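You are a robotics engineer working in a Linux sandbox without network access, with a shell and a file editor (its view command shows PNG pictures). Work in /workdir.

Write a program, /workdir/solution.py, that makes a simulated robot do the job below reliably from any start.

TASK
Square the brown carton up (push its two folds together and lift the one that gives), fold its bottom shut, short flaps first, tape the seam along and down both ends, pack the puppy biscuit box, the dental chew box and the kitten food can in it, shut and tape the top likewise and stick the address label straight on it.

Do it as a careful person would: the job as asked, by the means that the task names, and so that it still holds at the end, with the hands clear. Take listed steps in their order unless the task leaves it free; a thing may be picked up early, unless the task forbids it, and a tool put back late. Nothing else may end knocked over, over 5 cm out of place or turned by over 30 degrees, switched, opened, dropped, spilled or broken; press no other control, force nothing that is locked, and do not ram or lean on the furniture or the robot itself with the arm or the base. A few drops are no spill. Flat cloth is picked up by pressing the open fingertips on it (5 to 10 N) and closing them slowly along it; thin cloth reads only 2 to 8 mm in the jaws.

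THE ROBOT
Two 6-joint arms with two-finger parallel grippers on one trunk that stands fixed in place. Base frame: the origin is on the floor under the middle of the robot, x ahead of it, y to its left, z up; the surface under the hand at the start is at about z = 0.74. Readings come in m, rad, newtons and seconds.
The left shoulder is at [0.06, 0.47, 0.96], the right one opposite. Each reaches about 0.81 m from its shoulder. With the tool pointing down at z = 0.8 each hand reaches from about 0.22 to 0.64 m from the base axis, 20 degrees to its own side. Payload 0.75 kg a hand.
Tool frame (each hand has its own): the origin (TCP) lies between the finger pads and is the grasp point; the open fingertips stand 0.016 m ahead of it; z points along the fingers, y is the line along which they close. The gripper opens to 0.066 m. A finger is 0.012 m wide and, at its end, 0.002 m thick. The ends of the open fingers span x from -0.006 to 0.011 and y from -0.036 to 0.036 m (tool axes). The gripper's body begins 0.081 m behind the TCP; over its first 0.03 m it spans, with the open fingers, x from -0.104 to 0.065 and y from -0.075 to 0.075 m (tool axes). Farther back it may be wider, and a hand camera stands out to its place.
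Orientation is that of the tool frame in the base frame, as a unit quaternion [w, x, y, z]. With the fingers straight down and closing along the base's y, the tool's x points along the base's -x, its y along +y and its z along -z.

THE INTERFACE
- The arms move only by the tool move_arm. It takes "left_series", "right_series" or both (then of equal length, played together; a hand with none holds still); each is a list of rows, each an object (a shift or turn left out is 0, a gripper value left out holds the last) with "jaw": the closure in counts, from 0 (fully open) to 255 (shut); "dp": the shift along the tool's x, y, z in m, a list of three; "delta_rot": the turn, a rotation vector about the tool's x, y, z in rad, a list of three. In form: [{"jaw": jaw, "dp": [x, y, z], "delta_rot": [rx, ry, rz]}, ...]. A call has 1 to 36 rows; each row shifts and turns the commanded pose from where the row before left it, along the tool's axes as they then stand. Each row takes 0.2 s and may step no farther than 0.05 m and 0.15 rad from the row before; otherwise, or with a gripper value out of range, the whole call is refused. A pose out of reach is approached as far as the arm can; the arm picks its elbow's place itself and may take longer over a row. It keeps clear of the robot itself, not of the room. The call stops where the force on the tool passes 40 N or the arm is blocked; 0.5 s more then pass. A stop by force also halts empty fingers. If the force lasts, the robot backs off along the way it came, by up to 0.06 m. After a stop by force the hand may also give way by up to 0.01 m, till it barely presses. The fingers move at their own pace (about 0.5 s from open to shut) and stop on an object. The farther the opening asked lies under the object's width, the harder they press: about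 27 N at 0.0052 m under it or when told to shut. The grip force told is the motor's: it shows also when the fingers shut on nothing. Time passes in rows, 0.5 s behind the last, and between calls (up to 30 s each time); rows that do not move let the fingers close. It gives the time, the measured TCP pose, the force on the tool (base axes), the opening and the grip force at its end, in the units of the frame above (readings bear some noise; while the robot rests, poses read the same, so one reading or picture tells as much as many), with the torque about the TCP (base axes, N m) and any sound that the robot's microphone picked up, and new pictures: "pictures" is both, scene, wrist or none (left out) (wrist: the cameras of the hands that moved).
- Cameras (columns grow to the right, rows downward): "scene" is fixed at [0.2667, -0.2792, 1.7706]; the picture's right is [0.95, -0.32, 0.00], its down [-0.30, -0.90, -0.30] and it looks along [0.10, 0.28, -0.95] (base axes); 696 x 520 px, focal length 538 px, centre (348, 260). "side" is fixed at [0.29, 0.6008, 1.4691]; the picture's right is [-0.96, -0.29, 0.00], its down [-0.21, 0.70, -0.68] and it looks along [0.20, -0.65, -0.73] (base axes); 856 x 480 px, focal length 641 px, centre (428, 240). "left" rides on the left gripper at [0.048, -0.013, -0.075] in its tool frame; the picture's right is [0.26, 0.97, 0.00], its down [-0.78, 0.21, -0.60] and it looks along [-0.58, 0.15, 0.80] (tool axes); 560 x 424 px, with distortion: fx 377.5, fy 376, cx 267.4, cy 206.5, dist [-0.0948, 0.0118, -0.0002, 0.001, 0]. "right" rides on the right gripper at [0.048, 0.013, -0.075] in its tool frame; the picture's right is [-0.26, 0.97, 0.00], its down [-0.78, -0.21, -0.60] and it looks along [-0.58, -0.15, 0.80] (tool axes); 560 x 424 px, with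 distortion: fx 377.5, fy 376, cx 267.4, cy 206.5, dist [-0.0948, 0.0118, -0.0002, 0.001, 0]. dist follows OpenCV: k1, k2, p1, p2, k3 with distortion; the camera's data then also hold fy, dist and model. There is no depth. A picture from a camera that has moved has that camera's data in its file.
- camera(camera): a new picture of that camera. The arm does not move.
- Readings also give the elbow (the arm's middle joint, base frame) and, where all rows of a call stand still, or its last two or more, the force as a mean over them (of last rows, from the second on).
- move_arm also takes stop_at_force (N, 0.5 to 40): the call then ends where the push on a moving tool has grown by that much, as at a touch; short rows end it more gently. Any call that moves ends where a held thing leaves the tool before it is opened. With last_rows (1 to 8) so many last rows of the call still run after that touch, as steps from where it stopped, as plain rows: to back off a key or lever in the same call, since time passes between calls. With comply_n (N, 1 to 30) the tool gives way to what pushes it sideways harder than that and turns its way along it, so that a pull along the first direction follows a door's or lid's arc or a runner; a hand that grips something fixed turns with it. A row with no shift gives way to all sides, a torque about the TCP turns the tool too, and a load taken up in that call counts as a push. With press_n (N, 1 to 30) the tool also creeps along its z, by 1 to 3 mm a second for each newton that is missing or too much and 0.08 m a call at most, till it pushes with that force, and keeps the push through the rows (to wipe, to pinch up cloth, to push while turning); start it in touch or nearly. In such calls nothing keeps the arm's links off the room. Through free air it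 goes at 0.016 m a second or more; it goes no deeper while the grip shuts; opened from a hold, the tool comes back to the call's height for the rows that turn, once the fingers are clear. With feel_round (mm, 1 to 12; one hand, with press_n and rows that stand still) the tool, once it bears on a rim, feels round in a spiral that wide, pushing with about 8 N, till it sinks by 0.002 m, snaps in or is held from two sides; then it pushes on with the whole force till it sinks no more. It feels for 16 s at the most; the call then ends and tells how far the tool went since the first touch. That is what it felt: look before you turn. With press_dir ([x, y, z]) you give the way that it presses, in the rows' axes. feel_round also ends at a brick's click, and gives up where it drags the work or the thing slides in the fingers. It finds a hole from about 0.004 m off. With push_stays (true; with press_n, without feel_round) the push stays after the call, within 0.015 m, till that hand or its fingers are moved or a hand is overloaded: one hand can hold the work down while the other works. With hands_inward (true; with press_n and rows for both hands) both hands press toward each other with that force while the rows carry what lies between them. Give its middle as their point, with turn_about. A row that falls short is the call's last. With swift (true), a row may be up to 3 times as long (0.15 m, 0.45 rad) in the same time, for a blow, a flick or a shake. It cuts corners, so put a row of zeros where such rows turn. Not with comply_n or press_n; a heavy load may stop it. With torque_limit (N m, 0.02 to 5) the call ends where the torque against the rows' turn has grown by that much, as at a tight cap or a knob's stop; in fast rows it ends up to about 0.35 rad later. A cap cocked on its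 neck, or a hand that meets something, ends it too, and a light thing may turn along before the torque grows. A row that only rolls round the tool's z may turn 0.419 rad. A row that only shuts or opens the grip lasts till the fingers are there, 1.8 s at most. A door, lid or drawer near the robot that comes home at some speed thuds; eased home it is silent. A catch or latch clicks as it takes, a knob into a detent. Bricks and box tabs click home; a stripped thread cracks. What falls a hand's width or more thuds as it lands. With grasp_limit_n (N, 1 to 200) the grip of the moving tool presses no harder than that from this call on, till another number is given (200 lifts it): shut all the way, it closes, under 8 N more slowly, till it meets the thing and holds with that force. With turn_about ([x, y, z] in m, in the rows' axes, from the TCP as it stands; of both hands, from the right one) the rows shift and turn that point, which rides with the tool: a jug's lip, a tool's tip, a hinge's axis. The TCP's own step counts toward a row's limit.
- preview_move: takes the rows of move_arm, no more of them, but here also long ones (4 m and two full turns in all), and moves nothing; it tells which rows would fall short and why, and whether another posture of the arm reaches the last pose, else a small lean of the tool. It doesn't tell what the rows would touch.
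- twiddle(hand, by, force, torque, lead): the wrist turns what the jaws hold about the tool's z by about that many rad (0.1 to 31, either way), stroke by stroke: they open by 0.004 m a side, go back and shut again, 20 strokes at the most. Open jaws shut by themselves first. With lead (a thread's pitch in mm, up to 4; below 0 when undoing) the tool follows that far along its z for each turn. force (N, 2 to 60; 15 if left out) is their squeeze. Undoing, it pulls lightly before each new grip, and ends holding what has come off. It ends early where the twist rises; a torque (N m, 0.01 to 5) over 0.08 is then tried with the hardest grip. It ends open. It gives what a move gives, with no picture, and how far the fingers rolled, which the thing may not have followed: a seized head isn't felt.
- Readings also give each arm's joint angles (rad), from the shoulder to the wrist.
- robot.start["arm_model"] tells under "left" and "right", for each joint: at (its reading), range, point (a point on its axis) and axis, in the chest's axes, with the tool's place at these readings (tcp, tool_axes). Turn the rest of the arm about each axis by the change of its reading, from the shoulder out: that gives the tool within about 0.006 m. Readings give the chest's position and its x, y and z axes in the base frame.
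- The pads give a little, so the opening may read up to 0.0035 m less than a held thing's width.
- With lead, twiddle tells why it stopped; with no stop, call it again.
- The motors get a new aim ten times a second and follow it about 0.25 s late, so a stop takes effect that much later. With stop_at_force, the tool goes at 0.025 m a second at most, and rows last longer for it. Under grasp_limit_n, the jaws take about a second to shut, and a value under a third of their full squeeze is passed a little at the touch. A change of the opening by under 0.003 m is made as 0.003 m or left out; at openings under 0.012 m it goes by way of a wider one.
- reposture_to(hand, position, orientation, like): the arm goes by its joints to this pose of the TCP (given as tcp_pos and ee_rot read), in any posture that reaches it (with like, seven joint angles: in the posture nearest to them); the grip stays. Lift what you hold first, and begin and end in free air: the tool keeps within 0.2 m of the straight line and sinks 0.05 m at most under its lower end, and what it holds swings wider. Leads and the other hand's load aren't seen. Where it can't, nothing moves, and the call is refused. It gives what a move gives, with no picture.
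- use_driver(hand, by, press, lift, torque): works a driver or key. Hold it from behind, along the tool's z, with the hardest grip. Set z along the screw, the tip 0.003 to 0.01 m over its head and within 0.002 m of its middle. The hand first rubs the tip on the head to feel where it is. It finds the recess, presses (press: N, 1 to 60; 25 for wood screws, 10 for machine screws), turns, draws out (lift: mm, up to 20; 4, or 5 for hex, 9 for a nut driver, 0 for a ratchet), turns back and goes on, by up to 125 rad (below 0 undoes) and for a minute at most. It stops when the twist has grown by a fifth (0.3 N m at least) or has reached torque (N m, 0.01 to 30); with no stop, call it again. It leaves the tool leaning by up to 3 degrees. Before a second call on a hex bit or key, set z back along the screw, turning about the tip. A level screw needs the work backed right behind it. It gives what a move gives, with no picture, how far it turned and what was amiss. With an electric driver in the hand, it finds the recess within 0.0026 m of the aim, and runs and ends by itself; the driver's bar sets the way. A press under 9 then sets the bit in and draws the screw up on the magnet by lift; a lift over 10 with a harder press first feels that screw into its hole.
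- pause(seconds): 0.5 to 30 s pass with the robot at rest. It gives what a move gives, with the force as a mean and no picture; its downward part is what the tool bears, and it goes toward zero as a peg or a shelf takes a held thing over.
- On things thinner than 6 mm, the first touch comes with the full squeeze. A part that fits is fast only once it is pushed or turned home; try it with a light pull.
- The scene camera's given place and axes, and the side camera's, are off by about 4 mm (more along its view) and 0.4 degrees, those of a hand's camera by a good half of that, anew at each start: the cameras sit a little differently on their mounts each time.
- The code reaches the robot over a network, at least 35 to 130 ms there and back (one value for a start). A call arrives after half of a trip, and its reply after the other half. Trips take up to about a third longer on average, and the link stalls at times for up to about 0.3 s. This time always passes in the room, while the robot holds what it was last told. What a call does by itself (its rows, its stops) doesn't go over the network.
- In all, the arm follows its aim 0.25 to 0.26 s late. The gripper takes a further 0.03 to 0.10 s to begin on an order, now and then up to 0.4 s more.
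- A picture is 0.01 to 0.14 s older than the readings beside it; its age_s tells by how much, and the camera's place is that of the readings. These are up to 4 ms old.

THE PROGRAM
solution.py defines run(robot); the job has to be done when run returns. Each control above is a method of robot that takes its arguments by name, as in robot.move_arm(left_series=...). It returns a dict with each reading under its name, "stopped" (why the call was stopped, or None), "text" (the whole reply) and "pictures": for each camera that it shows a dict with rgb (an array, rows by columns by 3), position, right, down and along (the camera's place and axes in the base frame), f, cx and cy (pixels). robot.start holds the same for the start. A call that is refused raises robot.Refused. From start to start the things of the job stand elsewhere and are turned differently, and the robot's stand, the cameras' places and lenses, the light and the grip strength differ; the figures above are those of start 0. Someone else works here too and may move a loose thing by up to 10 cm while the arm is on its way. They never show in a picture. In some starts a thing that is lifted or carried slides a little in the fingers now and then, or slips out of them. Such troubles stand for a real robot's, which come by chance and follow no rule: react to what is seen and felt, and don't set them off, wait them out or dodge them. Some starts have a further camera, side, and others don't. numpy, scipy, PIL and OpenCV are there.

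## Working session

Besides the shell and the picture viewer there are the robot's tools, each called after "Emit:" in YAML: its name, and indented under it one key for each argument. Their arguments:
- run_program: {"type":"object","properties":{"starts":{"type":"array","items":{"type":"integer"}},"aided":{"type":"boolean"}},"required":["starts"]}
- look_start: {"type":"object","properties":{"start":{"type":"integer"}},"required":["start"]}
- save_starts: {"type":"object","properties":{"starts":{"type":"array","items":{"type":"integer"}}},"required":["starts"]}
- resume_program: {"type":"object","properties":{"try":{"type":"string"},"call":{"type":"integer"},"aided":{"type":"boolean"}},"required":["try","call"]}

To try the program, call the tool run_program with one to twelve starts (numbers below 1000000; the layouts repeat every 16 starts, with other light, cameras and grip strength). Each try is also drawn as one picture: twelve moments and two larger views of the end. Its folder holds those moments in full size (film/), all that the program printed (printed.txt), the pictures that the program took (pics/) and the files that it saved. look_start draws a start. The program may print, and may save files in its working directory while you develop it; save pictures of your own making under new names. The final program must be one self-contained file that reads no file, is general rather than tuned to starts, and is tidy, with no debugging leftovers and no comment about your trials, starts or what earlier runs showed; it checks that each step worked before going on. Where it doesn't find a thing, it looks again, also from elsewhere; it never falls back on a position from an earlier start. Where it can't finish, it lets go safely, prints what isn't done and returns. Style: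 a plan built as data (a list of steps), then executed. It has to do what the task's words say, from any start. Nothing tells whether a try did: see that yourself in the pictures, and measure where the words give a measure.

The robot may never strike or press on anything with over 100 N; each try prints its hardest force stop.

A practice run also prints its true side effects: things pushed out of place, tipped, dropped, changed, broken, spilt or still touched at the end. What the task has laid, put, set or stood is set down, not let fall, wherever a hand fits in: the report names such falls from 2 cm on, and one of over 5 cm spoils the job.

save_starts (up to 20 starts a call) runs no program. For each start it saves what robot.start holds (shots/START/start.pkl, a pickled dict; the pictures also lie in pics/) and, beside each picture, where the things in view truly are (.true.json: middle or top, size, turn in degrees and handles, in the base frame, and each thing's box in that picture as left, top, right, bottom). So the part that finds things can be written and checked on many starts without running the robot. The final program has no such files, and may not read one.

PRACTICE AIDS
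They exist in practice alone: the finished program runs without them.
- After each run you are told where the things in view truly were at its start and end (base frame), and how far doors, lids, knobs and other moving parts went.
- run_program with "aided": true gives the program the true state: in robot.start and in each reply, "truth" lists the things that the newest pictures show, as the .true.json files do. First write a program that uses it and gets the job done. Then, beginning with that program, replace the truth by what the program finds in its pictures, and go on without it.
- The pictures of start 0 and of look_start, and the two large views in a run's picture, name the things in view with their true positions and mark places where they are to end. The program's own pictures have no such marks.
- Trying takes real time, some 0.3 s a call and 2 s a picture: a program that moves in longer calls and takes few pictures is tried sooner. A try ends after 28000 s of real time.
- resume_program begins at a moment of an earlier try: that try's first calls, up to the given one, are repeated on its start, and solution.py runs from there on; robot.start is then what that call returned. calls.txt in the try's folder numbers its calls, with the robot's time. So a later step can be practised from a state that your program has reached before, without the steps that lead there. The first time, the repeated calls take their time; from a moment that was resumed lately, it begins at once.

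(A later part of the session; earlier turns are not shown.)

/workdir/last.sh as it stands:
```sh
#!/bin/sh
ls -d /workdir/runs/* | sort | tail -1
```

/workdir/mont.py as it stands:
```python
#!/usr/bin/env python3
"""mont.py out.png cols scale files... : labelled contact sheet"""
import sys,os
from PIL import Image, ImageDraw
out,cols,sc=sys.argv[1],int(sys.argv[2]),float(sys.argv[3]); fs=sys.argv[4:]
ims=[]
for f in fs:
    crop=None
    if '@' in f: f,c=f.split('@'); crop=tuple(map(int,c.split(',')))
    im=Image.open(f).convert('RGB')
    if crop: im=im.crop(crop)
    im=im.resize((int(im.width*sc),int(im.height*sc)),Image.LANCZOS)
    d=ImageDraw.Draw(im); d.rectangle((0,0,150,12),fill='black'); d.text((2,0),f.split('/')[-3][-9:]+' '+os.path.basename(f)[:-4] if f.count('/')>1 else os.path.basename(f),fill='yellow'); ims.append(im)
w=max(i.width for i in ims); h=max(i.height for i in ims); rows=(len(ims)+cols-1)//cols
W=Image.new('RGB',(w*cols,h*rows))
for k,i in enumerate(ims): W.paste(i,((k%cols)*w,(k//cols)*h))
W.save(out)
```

View /workdir/v/m.png

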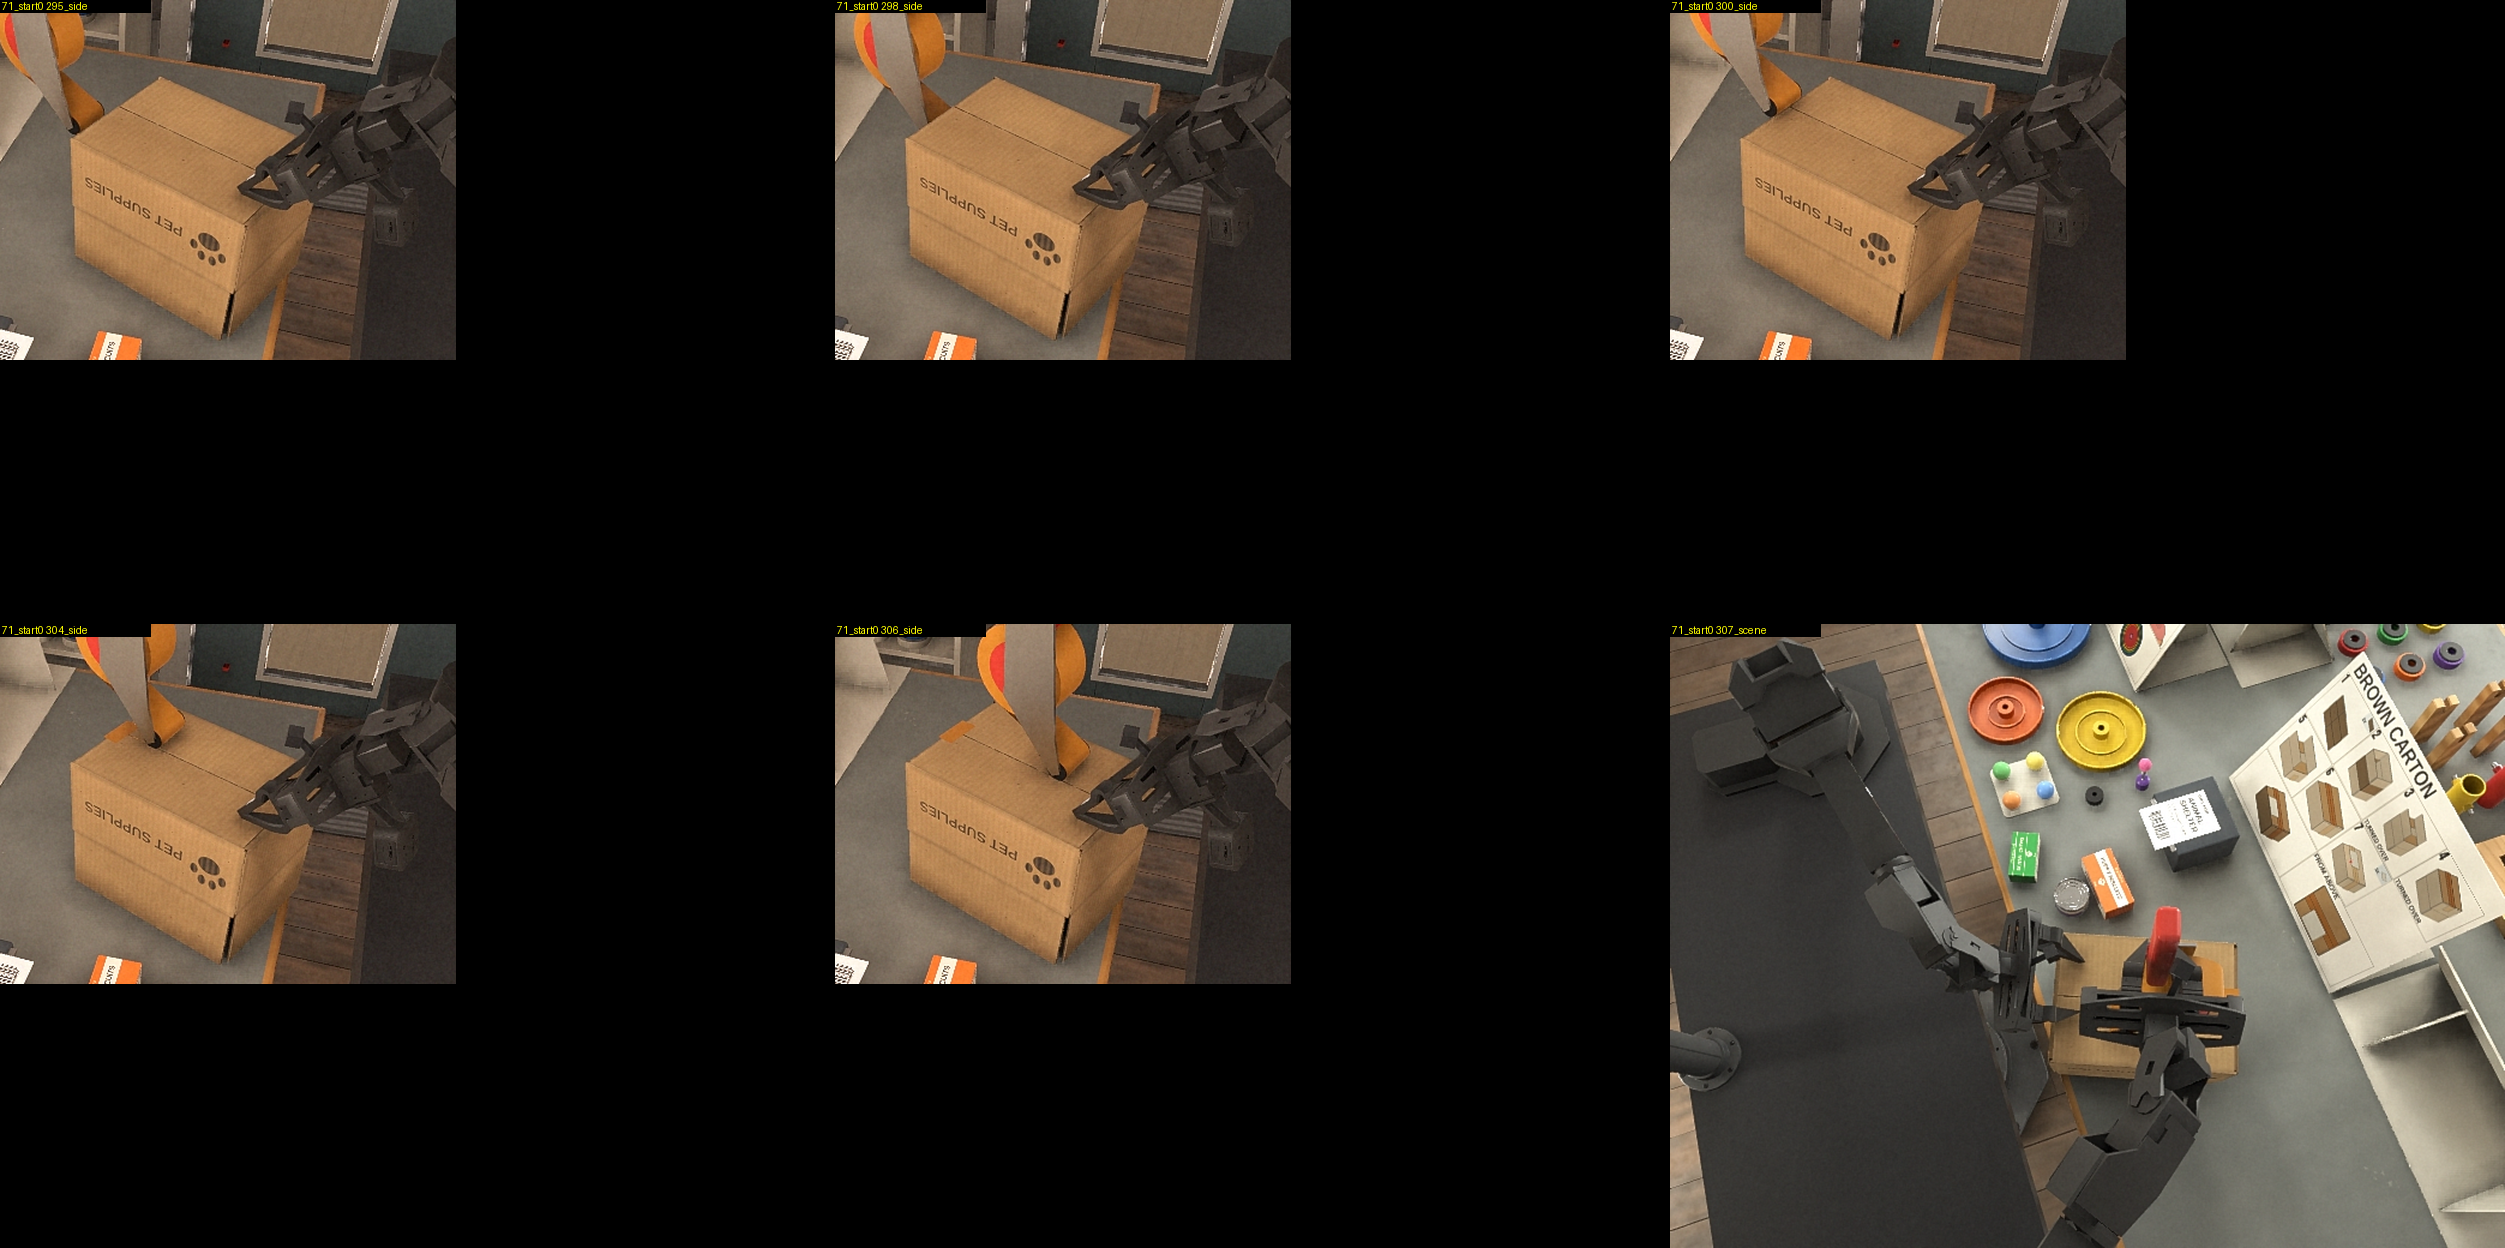

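```bash
cd /workdir; ls; ls exp src; cat exp/ylib.py; cat exp/e54.py; cat mk.sh show.sh
```

```text
__pycache__
exp
last.sh
mk.sh
mont.py
pics
runs
shots
show.sh
solution.py
src
start0
v
exp:
ba.py
ba0.py
camerr.py
e1.py
e10.py
e11.py
e12.py
e13.py
e14.py
e15.py
e16.py
e17.py
e18.py
e19.py
e2.py
e20.py
e21.py
e22.py
e23.py
e24.py
e25.py
e26.py
e27.py
e28.py
e29.py
e3.py
e30.py
e31.py
e32.py
e33.py
e34.py
e35.py
e36.py
e37.py
e38.py
e39.py
e4.py
e40.py
e41.py
e42.py
e43.py
e44.py
e45.py
e46.py
e47.py
e48.py
e49.py
e5.py
e50.py
e51.py
e52.py
e53.py
e54.py
e6.py
e7.py
e8.py
e9.py
fitf.py
fitg.py
fith.py
fitk.py
grip.py
off.py
plot.py
sfm.py
xlib.py
ylib.py

src:
a_base.py
b_cam.py
c_arm.py
d_motion.py

np.set_printoptions(suppress=True, precision=3, linewidth=200)
import pickle, builtins
_log=open('log.txt','w')
def print(*a,**k):
    builtins.print(*a,file=_log,**k); _log.flush()
STATE=[]
class Link:
    def __init__(s,robot): s._r=robot; s.start=robot.start; s.n=N0; s.Refused=robot.Refused; s.last=robot.start
    def __getattr__(s,name):
        f=getattr(s._r,name)
        def call(**k):
            r=f(**k); s.n+=1
            if 'truth' in r and name!='camera': s.last=r
            for l in r['text'].split('\n'):
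                if name!='camera' and ':' in l and not any(w in l.split(':')[0] for w in ('time','tcp_pos','ee_rot','wrist_force','moment','width','finger_force','joint angles','elbow','chest','allow a turn','stops so far','mean force','truth')): print('   TXT',s.n,l[:170])
            return r
        return call
class Bot(Robot):
    def __init__(s,robot):
        Robot.__init__(s,Link(robot))
        if STATE0:
            for h in HANDS: s.arm[h].__dict__.update(STATE0[h]); s.arm[h].read(robot.start)
            s.mem=STATE0.get('mem',{})
        else: s.mem={}
    def dump(s):
        STATE.append((s.link.n,{**{h:dict(s.arm[h].__dict__) for h in HANDS},'mem':s.mem})); STATE[-1]=pickle.loads(pickle.dumps(STATE[-1])); pickle.dump(STATE,open('state.pkl','wb'))
    def play(s,*a):
        r=Robot.play(s,*a); s.dump(); return r
    def anchor(s,*a):
        Robot.anchor(s,*a); s.dump()
    def go(s,tag=None,soft=False,**k):
        r=s.move(**k)
        if r and not soft: s.tell('STOP '+str(r)); raise Failure(r)
        if tag is not None: s.tell(tag,[h for h in HANDS if h in k or np.any(s.arm[h].push) or h in k.get('jaws',{})])
        return r
    def tell(s,tag,hs=HANDS):
        print(f"[{s.link.n}] {tag} t={s.reading['time']}", s.carton())
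        for h in hs:
            a=s.arm[h]; M=a.pose; T=a.goal
            print(f"      {h[0]} tip{a.tip} e{np.round(1000*(M[:3,3]-T[:3,3]))} r{np.round(deg(rotvec(M[:3,:3]@T[:3,:3].T)),1)} F{a.force} w{a.width}")
    def truth(s): return {t['name']:t for t in s.link.last.get('truth',[])}
    def carton(s):
        T=s.truth(); o=''
        if 'brown carton' in T: c=T['brown carton']; o=f"C{c['centre']} yaw{c['yaw']} tilt{c['tilt']} "
        for n,t in sorted(T.items()):
            if n.startswith('brown carton') and 'now' in t and ('wall' in n or abs(t['now'])>1.5): o+=''.join(w[0] for w in n.split()[2:])+f"={t['now']:.1f} "
        return o
    def cam(s,*cs):
        for c in cs: r=s.link.camera(camera=c)
        return r
    def wait(s,t,tag='wait'):
        for i in range(int(t/7.2)+1):
            s.move(left=[s.left.goal]*max(1,min(36,int((t-7.2*i)/0.2))))
        s.tell(tag,())
def up(T,*d): return shifted(T,vec(*d))
def mount(h):
    s=1 if h=='left' else -1
    u,_,vt=np.linalg.svd(np.array([[0.2588*s,0.9659,0],[-0.776,0.208*s,-0.596],[-0.5757,0.1543*s,0.803]]).T)
    return pose([0.048,-0.013*s,-0.075],u@vt)
def jpath(arm,T):
    "poses along a straight line in joint space"
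    c=[q for q in postures(arm.hand,T) if slack(q)>0.02 and q[4]>0]
    if not c: raise Failure(f'no posture {arm.hand} {T[:3,3]}')
    q1=min(c,key=lambda q:np.abs(q-arm.q).sum()); n=int(np.abs(q1-arm.q).max()/0.06)+1
    return [forward(arm.hand,arm.q+(q1-arm.q)*i/n)[0] for i in range(1,n)]+[T]
def run(robot):
    try: main(Bot(robot))
    except Failure as e: print('FAIL',e)
Z0={'left':vec(15.17,-4.95,-2.27,-29.08,21.53,-30.16)/1000,'right':vec(1.39,-9.27,7.67,12.01,-14.95,42.18)/1000}
def cal0(b):
    for h in HANDS: b.arm[h].zero=Z0[h]; b.arm[h].stay()
def jgo(b,tag=None,**k):
    for h in HANDS:
        if h in k: k[h]=jpath(b.arm[h],k[h])
    return b.go(tag=tag,**k)
def gunt(b):
    t=b.truth().get('red tape gun'); return None if t is None else {k:t[k] for k in t if k in('centre','yaw','tilt','handles','foot_top_z')}
ROLLER=vec(0.238,-0.031,0)
def gun_at(roller,lead,travel):
    t=unit(travel); u=-Z*math.cos(lead)-t*math.sin(lead); w=np.cross(-Z,-t); v=np.cross(w,u)
    R=np.column_stack([u,v,w]); return pose(np.asarray(roller)-R@ROLLER,R)
def names(b,skip=('brown carton',)):
    return {n:{k:v for k,v in t.items() if k!='name' and k!='box'} for n,t in b.truth().items() if 'tape' in n or 'strip' in n}
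def flap(b,name):
    return b.truth().get('brown carton '+name)
def cframe(b):
    "carton centre, long axis (right->left wall), from the truth"
    T=b.truth(); l,r=[vec(*T['brown carton %s wall'%s]['centre']) for s in ('left','right')]
    return (l+r)/2, unit(l-r)
def lean(az,t,x=None,y=None):
    "tool leaning t deg from down, pointing toward azimuth az deg"
    d=vec(math.cos(rad(az)),math.sin(rad(az)),0); z=-Z*math.cos(rad(t))+d*math.sin(rad(t))
    return aim(z,y=y) if y is not None else aim(z,x=-d if x is None else x)
def place(b,wall,c1,turn,ztop,tag='place'):
    "pinch the upright flap over a long wall (wall = outward normal approx) and bring the carton centre to c1"
    T=b.truth(); c,n=cframe(b)
    f=[vec(*T[k]['centre']) for k in ('brown carton front wall','brown carton back wall','brown carton') if k in T]
    f=max([p for p in f]+[2*c-p for p in f],key=lambda p:(p-c)@wall)
    m=unit(np.cross(n,Z)); t=unit(np.cross(f-c,Z)); ang=rad(T['brown carton']['yaw']); t=vec(math.cos(ang),math.sin(ang),0); m=np.cross(t,Z); m*=np.sign(m@wall)
    p=c+m*0.087; p[2]=ztop-0.022
    best=None
    for s in (1,-1):
        R=aim(-Z,y=s*m); G=pose(p,R)
        P=[pose(c+(c1-c)*k*vec(1,1,0),rz(turn*k))@pose(-c)@G for k in np.linspace(0,1,9)]
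        qs=[best_q('right',x) for x in P]
        if all(q is not None for q in qs) and np.abs(np.diff(qs,axis=0)).max()<0.6:
            sc=min(slack(q) for q in qs)-0.1*abs(qs[0][5]-b.right.q[5])
            if best is None or sc>best[0]: best=(sc,P)
    P=best[1]
    jgo(b,right=up(P[0],0,0,0.06),jaws={'right':0.04})
    b.go(right=P[0],speed=0.012); b.go(jaws={'right':0}); b.go('pinched',right=[P[0]]*4)
    b.go(tag,right=P[1:],speed=0.012,turn=0.07)
    b.go(jaws={'right':0.04},right=[P[-1]]*4,soft=True); b.go('off',right=up(P[-1],0,0,0.06),soft=True)
def kframe(b,toward=X):
    c,t=cframe(b); t=t*np.sign(t@toward); return pose([c[0],c[1],TABLE],np.column_stack([t,np.cross(Z,t),Z]))
def edge(K,s,a,pitch,out=0.0,along=0.0,back=0.025,hz=0.187):
    p=rad(pitch); R=aim(-Z*math.sin(p)-s*Y*math.cos(p),x=-Z)
    a=rad(a); E=vec(along,s*0.087,hz)+0.086*(Z*math.cos(a)-s*Y*math.sin(a))+Z*(out+0.002*math.sin(a))
    return K@pose(E-R@vec(0.003+0.32*max(back,0),0,TIP-max(back,0))+s*Y*max(-back,0),R)
def eforce(K,s,f,pitch):
    k=rad(18-min(pitch,18)); return K[:3,:3]@(f*(-Z*math.cos(k)-s*Y*math.sin(k)))
def getgun(b):
    G=pose([0.382,-0.541,0.769],rz(rad(5)))
    t=rad(15); H=pose([0.056,0,-0.009],aim(vec(math.sin(t),0,-math.cos(t)),x=-X)); T=G@H
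    jgo(b,None,right=up(T,0,0,0.2),jaws={'right':0.04}); b.go(right=up(T,0,0,0.05)); b.go(right=T,speed=0.012)
    b.go(jaws={'right':0},right=[T]*6)
    b.right.load=(0.2,apply(inv(H),[0.12,0.02,0])); b.go(right=up(T,0,0,0.01),speed=0.005)
    b.right.load=(0.45,apply(inv(H),[0.12,0.02,0])); b.go(right=up(T,0,0,0.04),speed=0.005); b.wait(1)
    b.go('lift',right=up(T,0,0.02,0.16),speed=0.01); b.wait(1)
    b.go('turn',right=gun_at([0.5,-0.38,0.82],0,-X)@H,speed=0.012,turn=0.06); b.wait(1)
    b.cam('side'); g=gunt(b); print(g)
    return g
def gunpose(b):
    "gun frame from the truth's handle and centre, given that it only turns about the tool's y"
    g=gunt(b); T=b.right.pose; h=apply(inv(T),g['handles'][0]); c=apply(inv(T),g['centre'])
    d=c-h; u=unit([d[0],0,d[2]]); v=Y*np.sign(d[1]); H=inv(pose(h*vec(1,0,1),np.column_stack([u,v,np.cross(u,v)])))
    return H,d
def kframe(b,toward=X):
    T=b.truth()
    if not all('brown carton %s wall'%s in T for s in ('left','right')): b.move(); T=b.truth()
    if all('brown carton %s wall'%s in T for s in ('left','right')): c,t=cframe(b)
    else:
        f=T['brown carton']; t=rz(rad(f['yaw']))@X; c=vec(*f['centre']); m=np.cross(Z,t)
        o=[vec(*v['centre']) for k,v in T.items() if k.startswith('brown carton ') and ('back' in k or 'left' in k or 'right' in k) and 'centre' in v][0]
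        c=c+m*0.087*np.sign((o-c)@m)
    t=t*np.sign(t@toward); return pose([c[0],c[1],TABLE],np.column_stack([t,np.cross(Z,t),Z]))
def main(b):
    K=kframe(b); print(K); t=-K[:3,0]; R=K[:3,:3]
    u=unit([0,0.326,-0.945]); G=pose([0.529,-0.401,1.048],np.column_stack([u,X,np.cross(u,X)]))
    H=inv(G)@b.right.pose; b.mem['H']=H; b.mem['K']=K; b.right.touch=apply(inv(H),ROLLER); b.right.load=(0.45,apply(inv(H),[0.12,0.02,0]))
    g=lambda x,z,l: gun_at(apply(K,[x,0,z]),rad(l),t)@H
    def go(tag,x,z,l,f,speed=0.004):
        b.go(tag,right=g(x,z,l),push={'right':R@vec(*f)},speed=speed,turn=0.04); print('       ',gunt(b),b.reading['right_moment'])
    b.go(right=g(0.175,0.14,-8),speed=0.012,turn=0.06); b.cam('side')
    go('touch',0.1365,0.14,-8,(0,0,0)); go('press',0.1365,0.14,-8,(-4,0,0)); b.cam('side')
    go('up',0.1365,0.186,-8,(-4,0,0)); b.cam('side')
    go('corner',0.133,0.198,-4,(-3,0,-3)); go('top',0.122,0.2015,0,(0,0,-8))
    go('along',0.06,0.2015,0,(0,0,-10)); b.cam('side')
    go('along',-0.04,0.2015,0,(0,0,-10)); b.cam('side','scene')
#!/bin/sh
# mk.sh exp [run call]
cd /workdir; cat src/[a-w]_*.py > solution.py
python3 - "$2" "$3" >> solution.py <<'PY'
import sys,pickle,glob,base64
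if sys.argv[1]:
    g=sys.argv[1]; g=g if '_' in g else '%03d_*'%int(g)
    d=pickle.load(open(glob.glob('runs/'+g)[0]+'/state.pkl','rb'))
    e=[e for e in d if e[0]<=int(sys.argv[2])][-1]
    print('import pickle,base64; STATE0=pickle.loads(base64.b64decode(%r)); N0=%s'%(base64.b64encode(pickle.dumps(e[1])),sys.argv[2]))
else: print('STATE0=None; N0=0')
PY
cat exp/grip.py exp/ylib.py exp/$1.py >> solution.py; python3 -m py_compile solution.py
#!/bin/sh
# show.sh n cols scale [crop] : log and last n pictures of the last run
cd /workdir; d=$(./last.sh); cat $d/log.txt; rm -f v/m.png
[ "$1" -gt 0 ] && ./mont.py v/m.png $2 $3 $(ls $d/pics/*.png | grep -v /000_ | tail -$1 | sed "/side/s/\$/$4/") 2>/dev/null; true
```

```bash
cd /workdir; cat src/a_base.py src/b_cam.py src/c_arm.py src/d_motion.py
```

```text
import math
import numpy as np
import cv2
from scipy.spatial.transform import Rotation
from scipy.optimize import least_squares

X, Y, Z = np.eye(3)
HANDS = ("left", "right")
rad, deg = np.radians, np.degrees


def vec(*a):
    return np.array(a, float)


def unit(v):
    v = np.asarray(v, float)
    return v / np.linalg.norm(v)


def rot(v):
    """Rotation matrix of a rotation vector."""
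    return cv2.Rodrigues(np.asarray(v, float))[0]


def rotvec(R):
    return Rotation.from_matrix(R).as_rotvec()


def from_quat(q):
    return Rotation.from_quat([q[1], q[2], q[3], q[0]]).as_matrix()


def to_quat(R):
    x, y, z, w = Rotation.from_matrix(R).as_quat()
    return [float(w), float(x), float(y), float(z)]


def pose(p=(0, 0, 0), R=None):
    T = np.eye(4)
    T[:3, 3] = p
    if R is not None:
        T[:3, :3] = R
    return T


def inv(T):
    return pose(-T[:3, :3].T @ T[:3, 3], T[:3, :3].T)


def apply(T, pts):
    return np.asarray(pts, float) @ T[:3, :3].T + T[:3, 3]


def aim(z, y=None, x=None):
    """Tool axes with the fingers along z and the tool's y (or x) as near as may be to the one given."""
    z = unit(z)
    if y is not None:
        x = unit(np.cross(y, z))
    else:
        x = unit(np.asarray(x, float) - z * np.dot(x, z))
    return np.column_stack([x, np.cross(z, x), z])


def between(A, B, s):
    return pose(A[:3, 3] + s * (B[:3, 3] - A[:3, 3]), A[:3, :3] @ rot(s * rotvec(A[:3, :3].T @ B[:3, :3])))


def gap(A, B):
    return np.linalg.norm(B[:3, 3] - A[:3, 3]), np.linalg.norm(rotvec(A[:3, :3].T @ B[:3, :3]))


def wrap(a, period=2 * math.pi):
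    return (a + period / 2) % period - period / 2


class View:
    """A picture with its camera: T is the camera's pose (right, down, along) in the base frame."""

    def __init__(self, data):
        self.rgb = np.asarray(data["rgb"], np.uint8) if "rgb" in data else None
        u, _, vt = np.linalg.svd(np.column_stack([data["right"], data["down"], data["along"]]))
        self.T = pose(data["position"], u @ vt)
        self.f = vec(data["f"], data.get("fy", data["f"]))
        self.c = vec(data["cx"], data["cy"])
        self.dist = np.asarray(data.get("dist", np.zeros(5)), float)

    def project(self, pts, T=None):
        T = self.T if T is None else T
        q = (np.asarray(pts, float) - T[:3, 3]) @ T[:3, :3]
        n = q[..., :2] / np.maximum(q[..., 2:], 1e-3)
        r2 = np.minimum((n * n).sum(-1, keepdims=True), 2.0)
        return n * (1 + self.dist[0] * r2 + self.dist[1] * r2 * r2) * self.f + self.c

    def rays(self, px, T=None):
        T = self.T if T is None else T
        d = (np.asarray(px, float) - self.c) / self.f
        n = d
        for _ in range(6):
            r2 = (n * n).sum(-1, keepdims=True)
            n = d / (1 + self.dist[0] * r2 + self.dist[1] * r2 * r2)
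        return np.concatenate([n, np.ones(n.shape[:-1] + (1,))], -1) @ T[:3, :3].T

    def on_level(self, px, z, T=None):
        T = self.T if T is None else T
        d = self.rays(px, T)
        return T[:3, 3] + d * ((z - T[2, 3]) / d[..., 2:])


SHOULDER = {"left": vec(0.06, 0.47, 0.96), "right": vec(0.06, -0.47, 0.96)}
MIRROR = {"left": vec(-1, 1, 1, -1, 1, -1), "right": np.ones(6)}
UPPER, UPPER_BEND, FORE, HAND = 0.3059, 0.1974, 0.3, 0.1998
LIMITS = np.array([[-3.05, 3.05], [-1.81, 1.22], [0.035, 3.1], [-3.05, 3.05], [-1.83, 2.19], [-3.05, 3.05]])


def rz(a):
    c, s = math.cos(a), math.sin(a)
    return np.array([[c, -s, 0], [s, c, 0], [0, 0, 1.0]])


def ry(a):
    c, s = math.cos(a), math.sin(a)
    return np.array([[c, 0, s], [0, 1.0, 0], [-s, 0, c]])


def rx(a):
    c, s = math.cos(a), math.sin(a)
    return np.array([[1.0, 0, 0], [0, c, -s], [0, s, c]])


def forward(hand, q):
    """Tool pose, elbow and wrist for six joint angles (counted as on the right arm)."""
    elbow = SHOULDER[hand] + UPPER * (rz(q[0]) @ ry(q[1] + UPPER_BEND))[:, 2]
    R = rz(q[0]) @ ry(q[1] + q[2])
    wrist = elbow + FORE * R[:, 2]
    R = R @ rz(q[3]) @ ry(q[4]) @ rz(q[5])
    return pose(wrist + HAND * R[:, 2], R), elbow, wrist


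def postures(hand, T):
    """The elbow-up joint angles that give a tool pose: none, or one for each way of bending the wrist."""
    w = T[:3, 3] - HAND * T[:3, 2] - SHOULDER[hand]
    d = np.linalg.norm(w)
    if not 0.1 < d < UPPER + FORE - 0.001:
        return []
    q0 = math.atan2(w[1], w[0])
    lean = math.atan2(math.hypot(w[0], w[1]), w[2]) - math.acos((UPPER ** 2 + d * d - FORE ** 2) / (2 * UPPER * d))
    q1 = lean - UPPER_BEND
    q2 = math.acos((d * d - UPPER ** 2 - FORE ** 2) / (2 * UPPER * FORE)) + UPPER_BEND
    M = (rz(q0) @ ry(q1 + q2)).T @ T[:3, :3]
    a, b, c = math.atan2(M[1, 2], M[0, 2]), math.acos(np.clip(M[2, 2], -1, 1)), math.atan2(M[2, 1], -M[2, 0])
    return [vec(q0, q1, q2, a, b, c), vec(q0, q1, q2, wrap(a + math.pi), -b, wrap(c + math.pi))]


def slack(q):
    """How far the joints are from their nearest limit."""
    return float(min((q - LIMITS[:, 0]).min(), (LIMITS[:, 1] - q).min()))


TIP = 0.016
TABLE = 0.74
OPEN, SHUT = 0.066, 0.0
STIFFNESS = vec(80, 225, 165, 65, 85, 28)
FRICTION = vec(4.2, 4.0, 4.0, 2.0, 1.8, 4.8) / 1000
FRICTION_PER_LOAD = vec(0, 0.48, 0.4, 0, 0, 0)
SAG = np.array([[0, 11, 0, 0, 0, 0], [0, 24, 19, 0, 0, 0], [0, 19, 9, 35, 24, 0]]) / 1000


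class Failure(Exception):
    """A step could not be done."""


def tip(point, R):
    """The tool pose with axes R whose fingertips are at the point."""
    return pose(np.asarray(point, float) - TIP * R[:, 2], R)


def shifted(T, by):
    return pose(T[:3, 3] + by, T[:3, :3])


def levers(hand, q):
    """The tool pose and a function that gives the joint torques of a force at a point."""
    T, elbow, wrist = forward(hand, q)
    level, fore = rz(q[0])[:, 1], rz(q[0]) @ ry(q[1] + q[2])
    axes = np.array([Z, level, level, fore[:, 2], (fore @ rz(q[3]))[:, 1], T[:3, 2]])
    pivots = np.array([SHOULDER[hand], SHOULDER[hand], elbow, wrist, wrist, wrist])
    return T, (elbow, wrist, T[:3, 3]), lambda point, force: (np.cross(point - pivots, force) * axes).sum(1)


class Arm:
    """One soft arm. It leads each wanted pose by the sag and the friction of its joints, and by the wanted push."""

    def __init__(self, hand, reading):
        self.hand = hand
        self.zero, self.flex, self.play = np.zeros((3, 6))
        self.way, self.trim = np.zeros((2, 6))
        self.push, self.touch, self.load, self.opening = np.zeros(3), TIP * Z, (0.0, np.zeros(3)), OPEN
        self.read(reading)
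        self.sent = self.read_pose
        self.stay()

    def read(self, reading):
        h = self.hand
        self.read_pose = pose(reading[h + "_tcp_pos"], from_quat(reading[h + "_ee_rot"]))
        self.joints = np.array(reading[h + "_joint angles"])[[0, 1, 3, 4, 5, 6]] * MIRROR[h]
        self.force, self.width = np.array(reading[h + "_wrist_force"]), reading[h + "_width"]

    def weight_lag(self, q):
        T, points, torque = levers(self.hand, q)
        lag = sum(sag * torque(point, Z) for sag, point in zip(SAG, points))
        return lag + torque(apply(T, self.load[1]), 9.81 * self.load[0] * Z) / STIFFNESS

    def error(self, q):
        """How far the joints truly stand from their readings."""
        lag = self.weight_lag(q)
        return self.zero - self.flex * lag - self.play * np.tanh(lag / 0.0005)

    @property
    def pose(self):
        return forward(self.hand, self.joints + self.error(self.joints))[0]

    @property
    def tip(self):
        return apply(self.pose, TIP * Z)

    def stay(self):
        """Want the pose that the arm has now."""
        self.q, self.goal, self.push = self.joints + self.error(self.joints), self.pose, np.zeros(3)

    def follow(self, T, q):
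        """The joint angles for a pose, going on from q."""
        near = [q + wrap(p - q) for p in postures(self.hand, T)]
        near = min(near, key=lambda p: np.abs(p - q).sum()) if near else None
        if near is None or slack(near) < 0.01:
            raise Failure(f"the {self.hand} arm cannot reach {T[:3, 3].round(3)}")
        return near

    def lead(self, q, way, push):
        """The pose to command so that the joints come to q and the fingertips push as wanted."""
        T, _, torque = levers(self.hand, q)
        lag = self.weight_lag(q)
        lag = lag + way * (FRICTION + FRICTION_PER_LOAD * np.abs(lag)) + torque(apply(T, self.touch), push) / STIFFNESS
        return forward(self.hand, q - self.error(q) + lag + self.trim)[0]

    def track(self, stations):
        """The arm's states (goal, q, way, push, sent) along a list of (pose, push)."""
        states, q, way = [], self.q, self.way
        for T, push in stations:
            q, last = self.follow(T, q), q
            way = np.clip(way + (q - last) / 0.002, -1, 1)
            states.append((T, q, way, push, self.lead(q, way, push)))
        return states


class Robot:
    """Both arms and the cameras."""

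    def __init__(self, link):
        self.link, self.reading = link, link.start
        self.arm = {hand: Arm(hand, link.start) for hand in HANDS}
        self.left, self.right = self.arm["left"], self.arm["right"]

    def take(self, reading):
        self.reading = reading
        for arm in self.arm.values():
            arm.read(reading)

    def move(self, left=(), right=(), push=None, jaws=None, speed=0.025, turn=0.1, **options):
        """Take the hands through their poses together. push and jaws give a hand its push (N) and its opening (m).

        Both hands get rows in every call, since an idle one would let its push go. Returns why it stopped, or None.
        """
        paths = {h: [self.arm[h].goal] + ([p] if isinstance(p, np.ndarray) else list(p))
                 for h, p in zip(HANDS, (left, right))}
        legs = max(2, *map(len, paths.values()))
        paths = {h: p + p[-1:] * (legs - len(p)) for h, p in paths.items()}
        pushes = {h: (a.push, np.asarray((push or {}).get(h, a.push), float)) for h, a in self.arm.items()}
        stations = {h: [] for h in HANDS}
        for leg in range(legs - 1):
            gaps = [gap(p[leg], p[leg + 1]) for p in paths.values()]
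            rows = max(max(d / speed, a / turn) for d, a in gaps)
            if leg == 0:
                rows = max(rows, *(np.linalg.norm(b - a) / 4 for a, b in pushes.values()))
            rows = max(1, math.ceil(rows - 1e-6))
            for s in np.arange(1, rows + 1) / rows:
                for h, (a, b) in pushes.items():
                    stations[h].append((between(paths[h][leg], paths[h][leg + 1], s), b if leg else a + s * (b - a)))
        states = {h: self.arm[h].track(stations[h]) for h in HANDS}
        for hand, opening in (jaws or {}).items():
            self.arm[hand].opening = opening
        for first in range(0, len(states["left"]), 36):
            stopped = self.play({h: s[first:first + 36] for h, s in states.items()}, options)
            if stopped:
                return stopped
        return None

    def play(self, states, options):
        series = {}
        for hand, arm in self.arm.items():
            poses = [arm.sent] + [state[-1] for state in states[hand]]
            steps = [inv(A) @ B for A, B in zip(poses, poses[1:])]
            jaw = int(round(255 * (1 - arm.opening / OPEN)))
            series[hand + "_series"] = [{"jaw": jaw, "dp": D[:3, 3].round(7).tolist(),
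                                         "delta_rot": rotvec(D[:3, :3]).round(7).tolist()} for D in steps]
        self.take(self.link.move_arm(**series, **options))
        stopped = self.reading["stopped"] or ("fell short" if "approached as far" in self.reading["text"] else None)
        for hand, arm in self.arm.items():
            if stopped:
                arm.sent = arm.read_pose
                arm.stay()
            else:
                arm.goal, arm.q, arm.way, arm.push, arm.sent = states[hand][-1]
        return stopped

    def settle(self, *hands, within=0.001):
        """In free air: trim away what the joints still lack of their goal."""
        for _ in range(3):
            off = [self.arm[h] for h in hands if gap(self.arm[h].pose, self.arm[h].goal)[0] > within]
            if not off:
                return
            for arm in off:
                lack = arm.q - arm.joints - arm.error(arm.joints)
                arm.trim += lack
                arm.way = np.where(np.abs(lack) > 0.0016, np.sign(lack), arm.way)
            self.move()

    def anchor(self, hand, T=None):
        """In free air: go to a pose by the joints, after which the commanded pose is known exactly."""
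        arm = self.arm[hand]
        T = arm.goal if T is None else T
        q = arm.follow(T, arm.q)
        arm.way, arm.trim, arm.push = np.clip(arm.way + (q - arm.q) / 0.002, -1, 1), np.zeros(6), np.zeros(3)
        sent = arm.lead(q, arm.way, arm.push)
        like = np.insert(q * MIRROR[hand], 2, 0.0).tolist()
        self.take(self.link.reposture_to(hand=hand, position=sent[:3, 3].tolist(), orientation=to_quat(sent[:3, :3]),
                                         like=like))
        arm.goal, arm.q, arm.sent = T, q, sent
```

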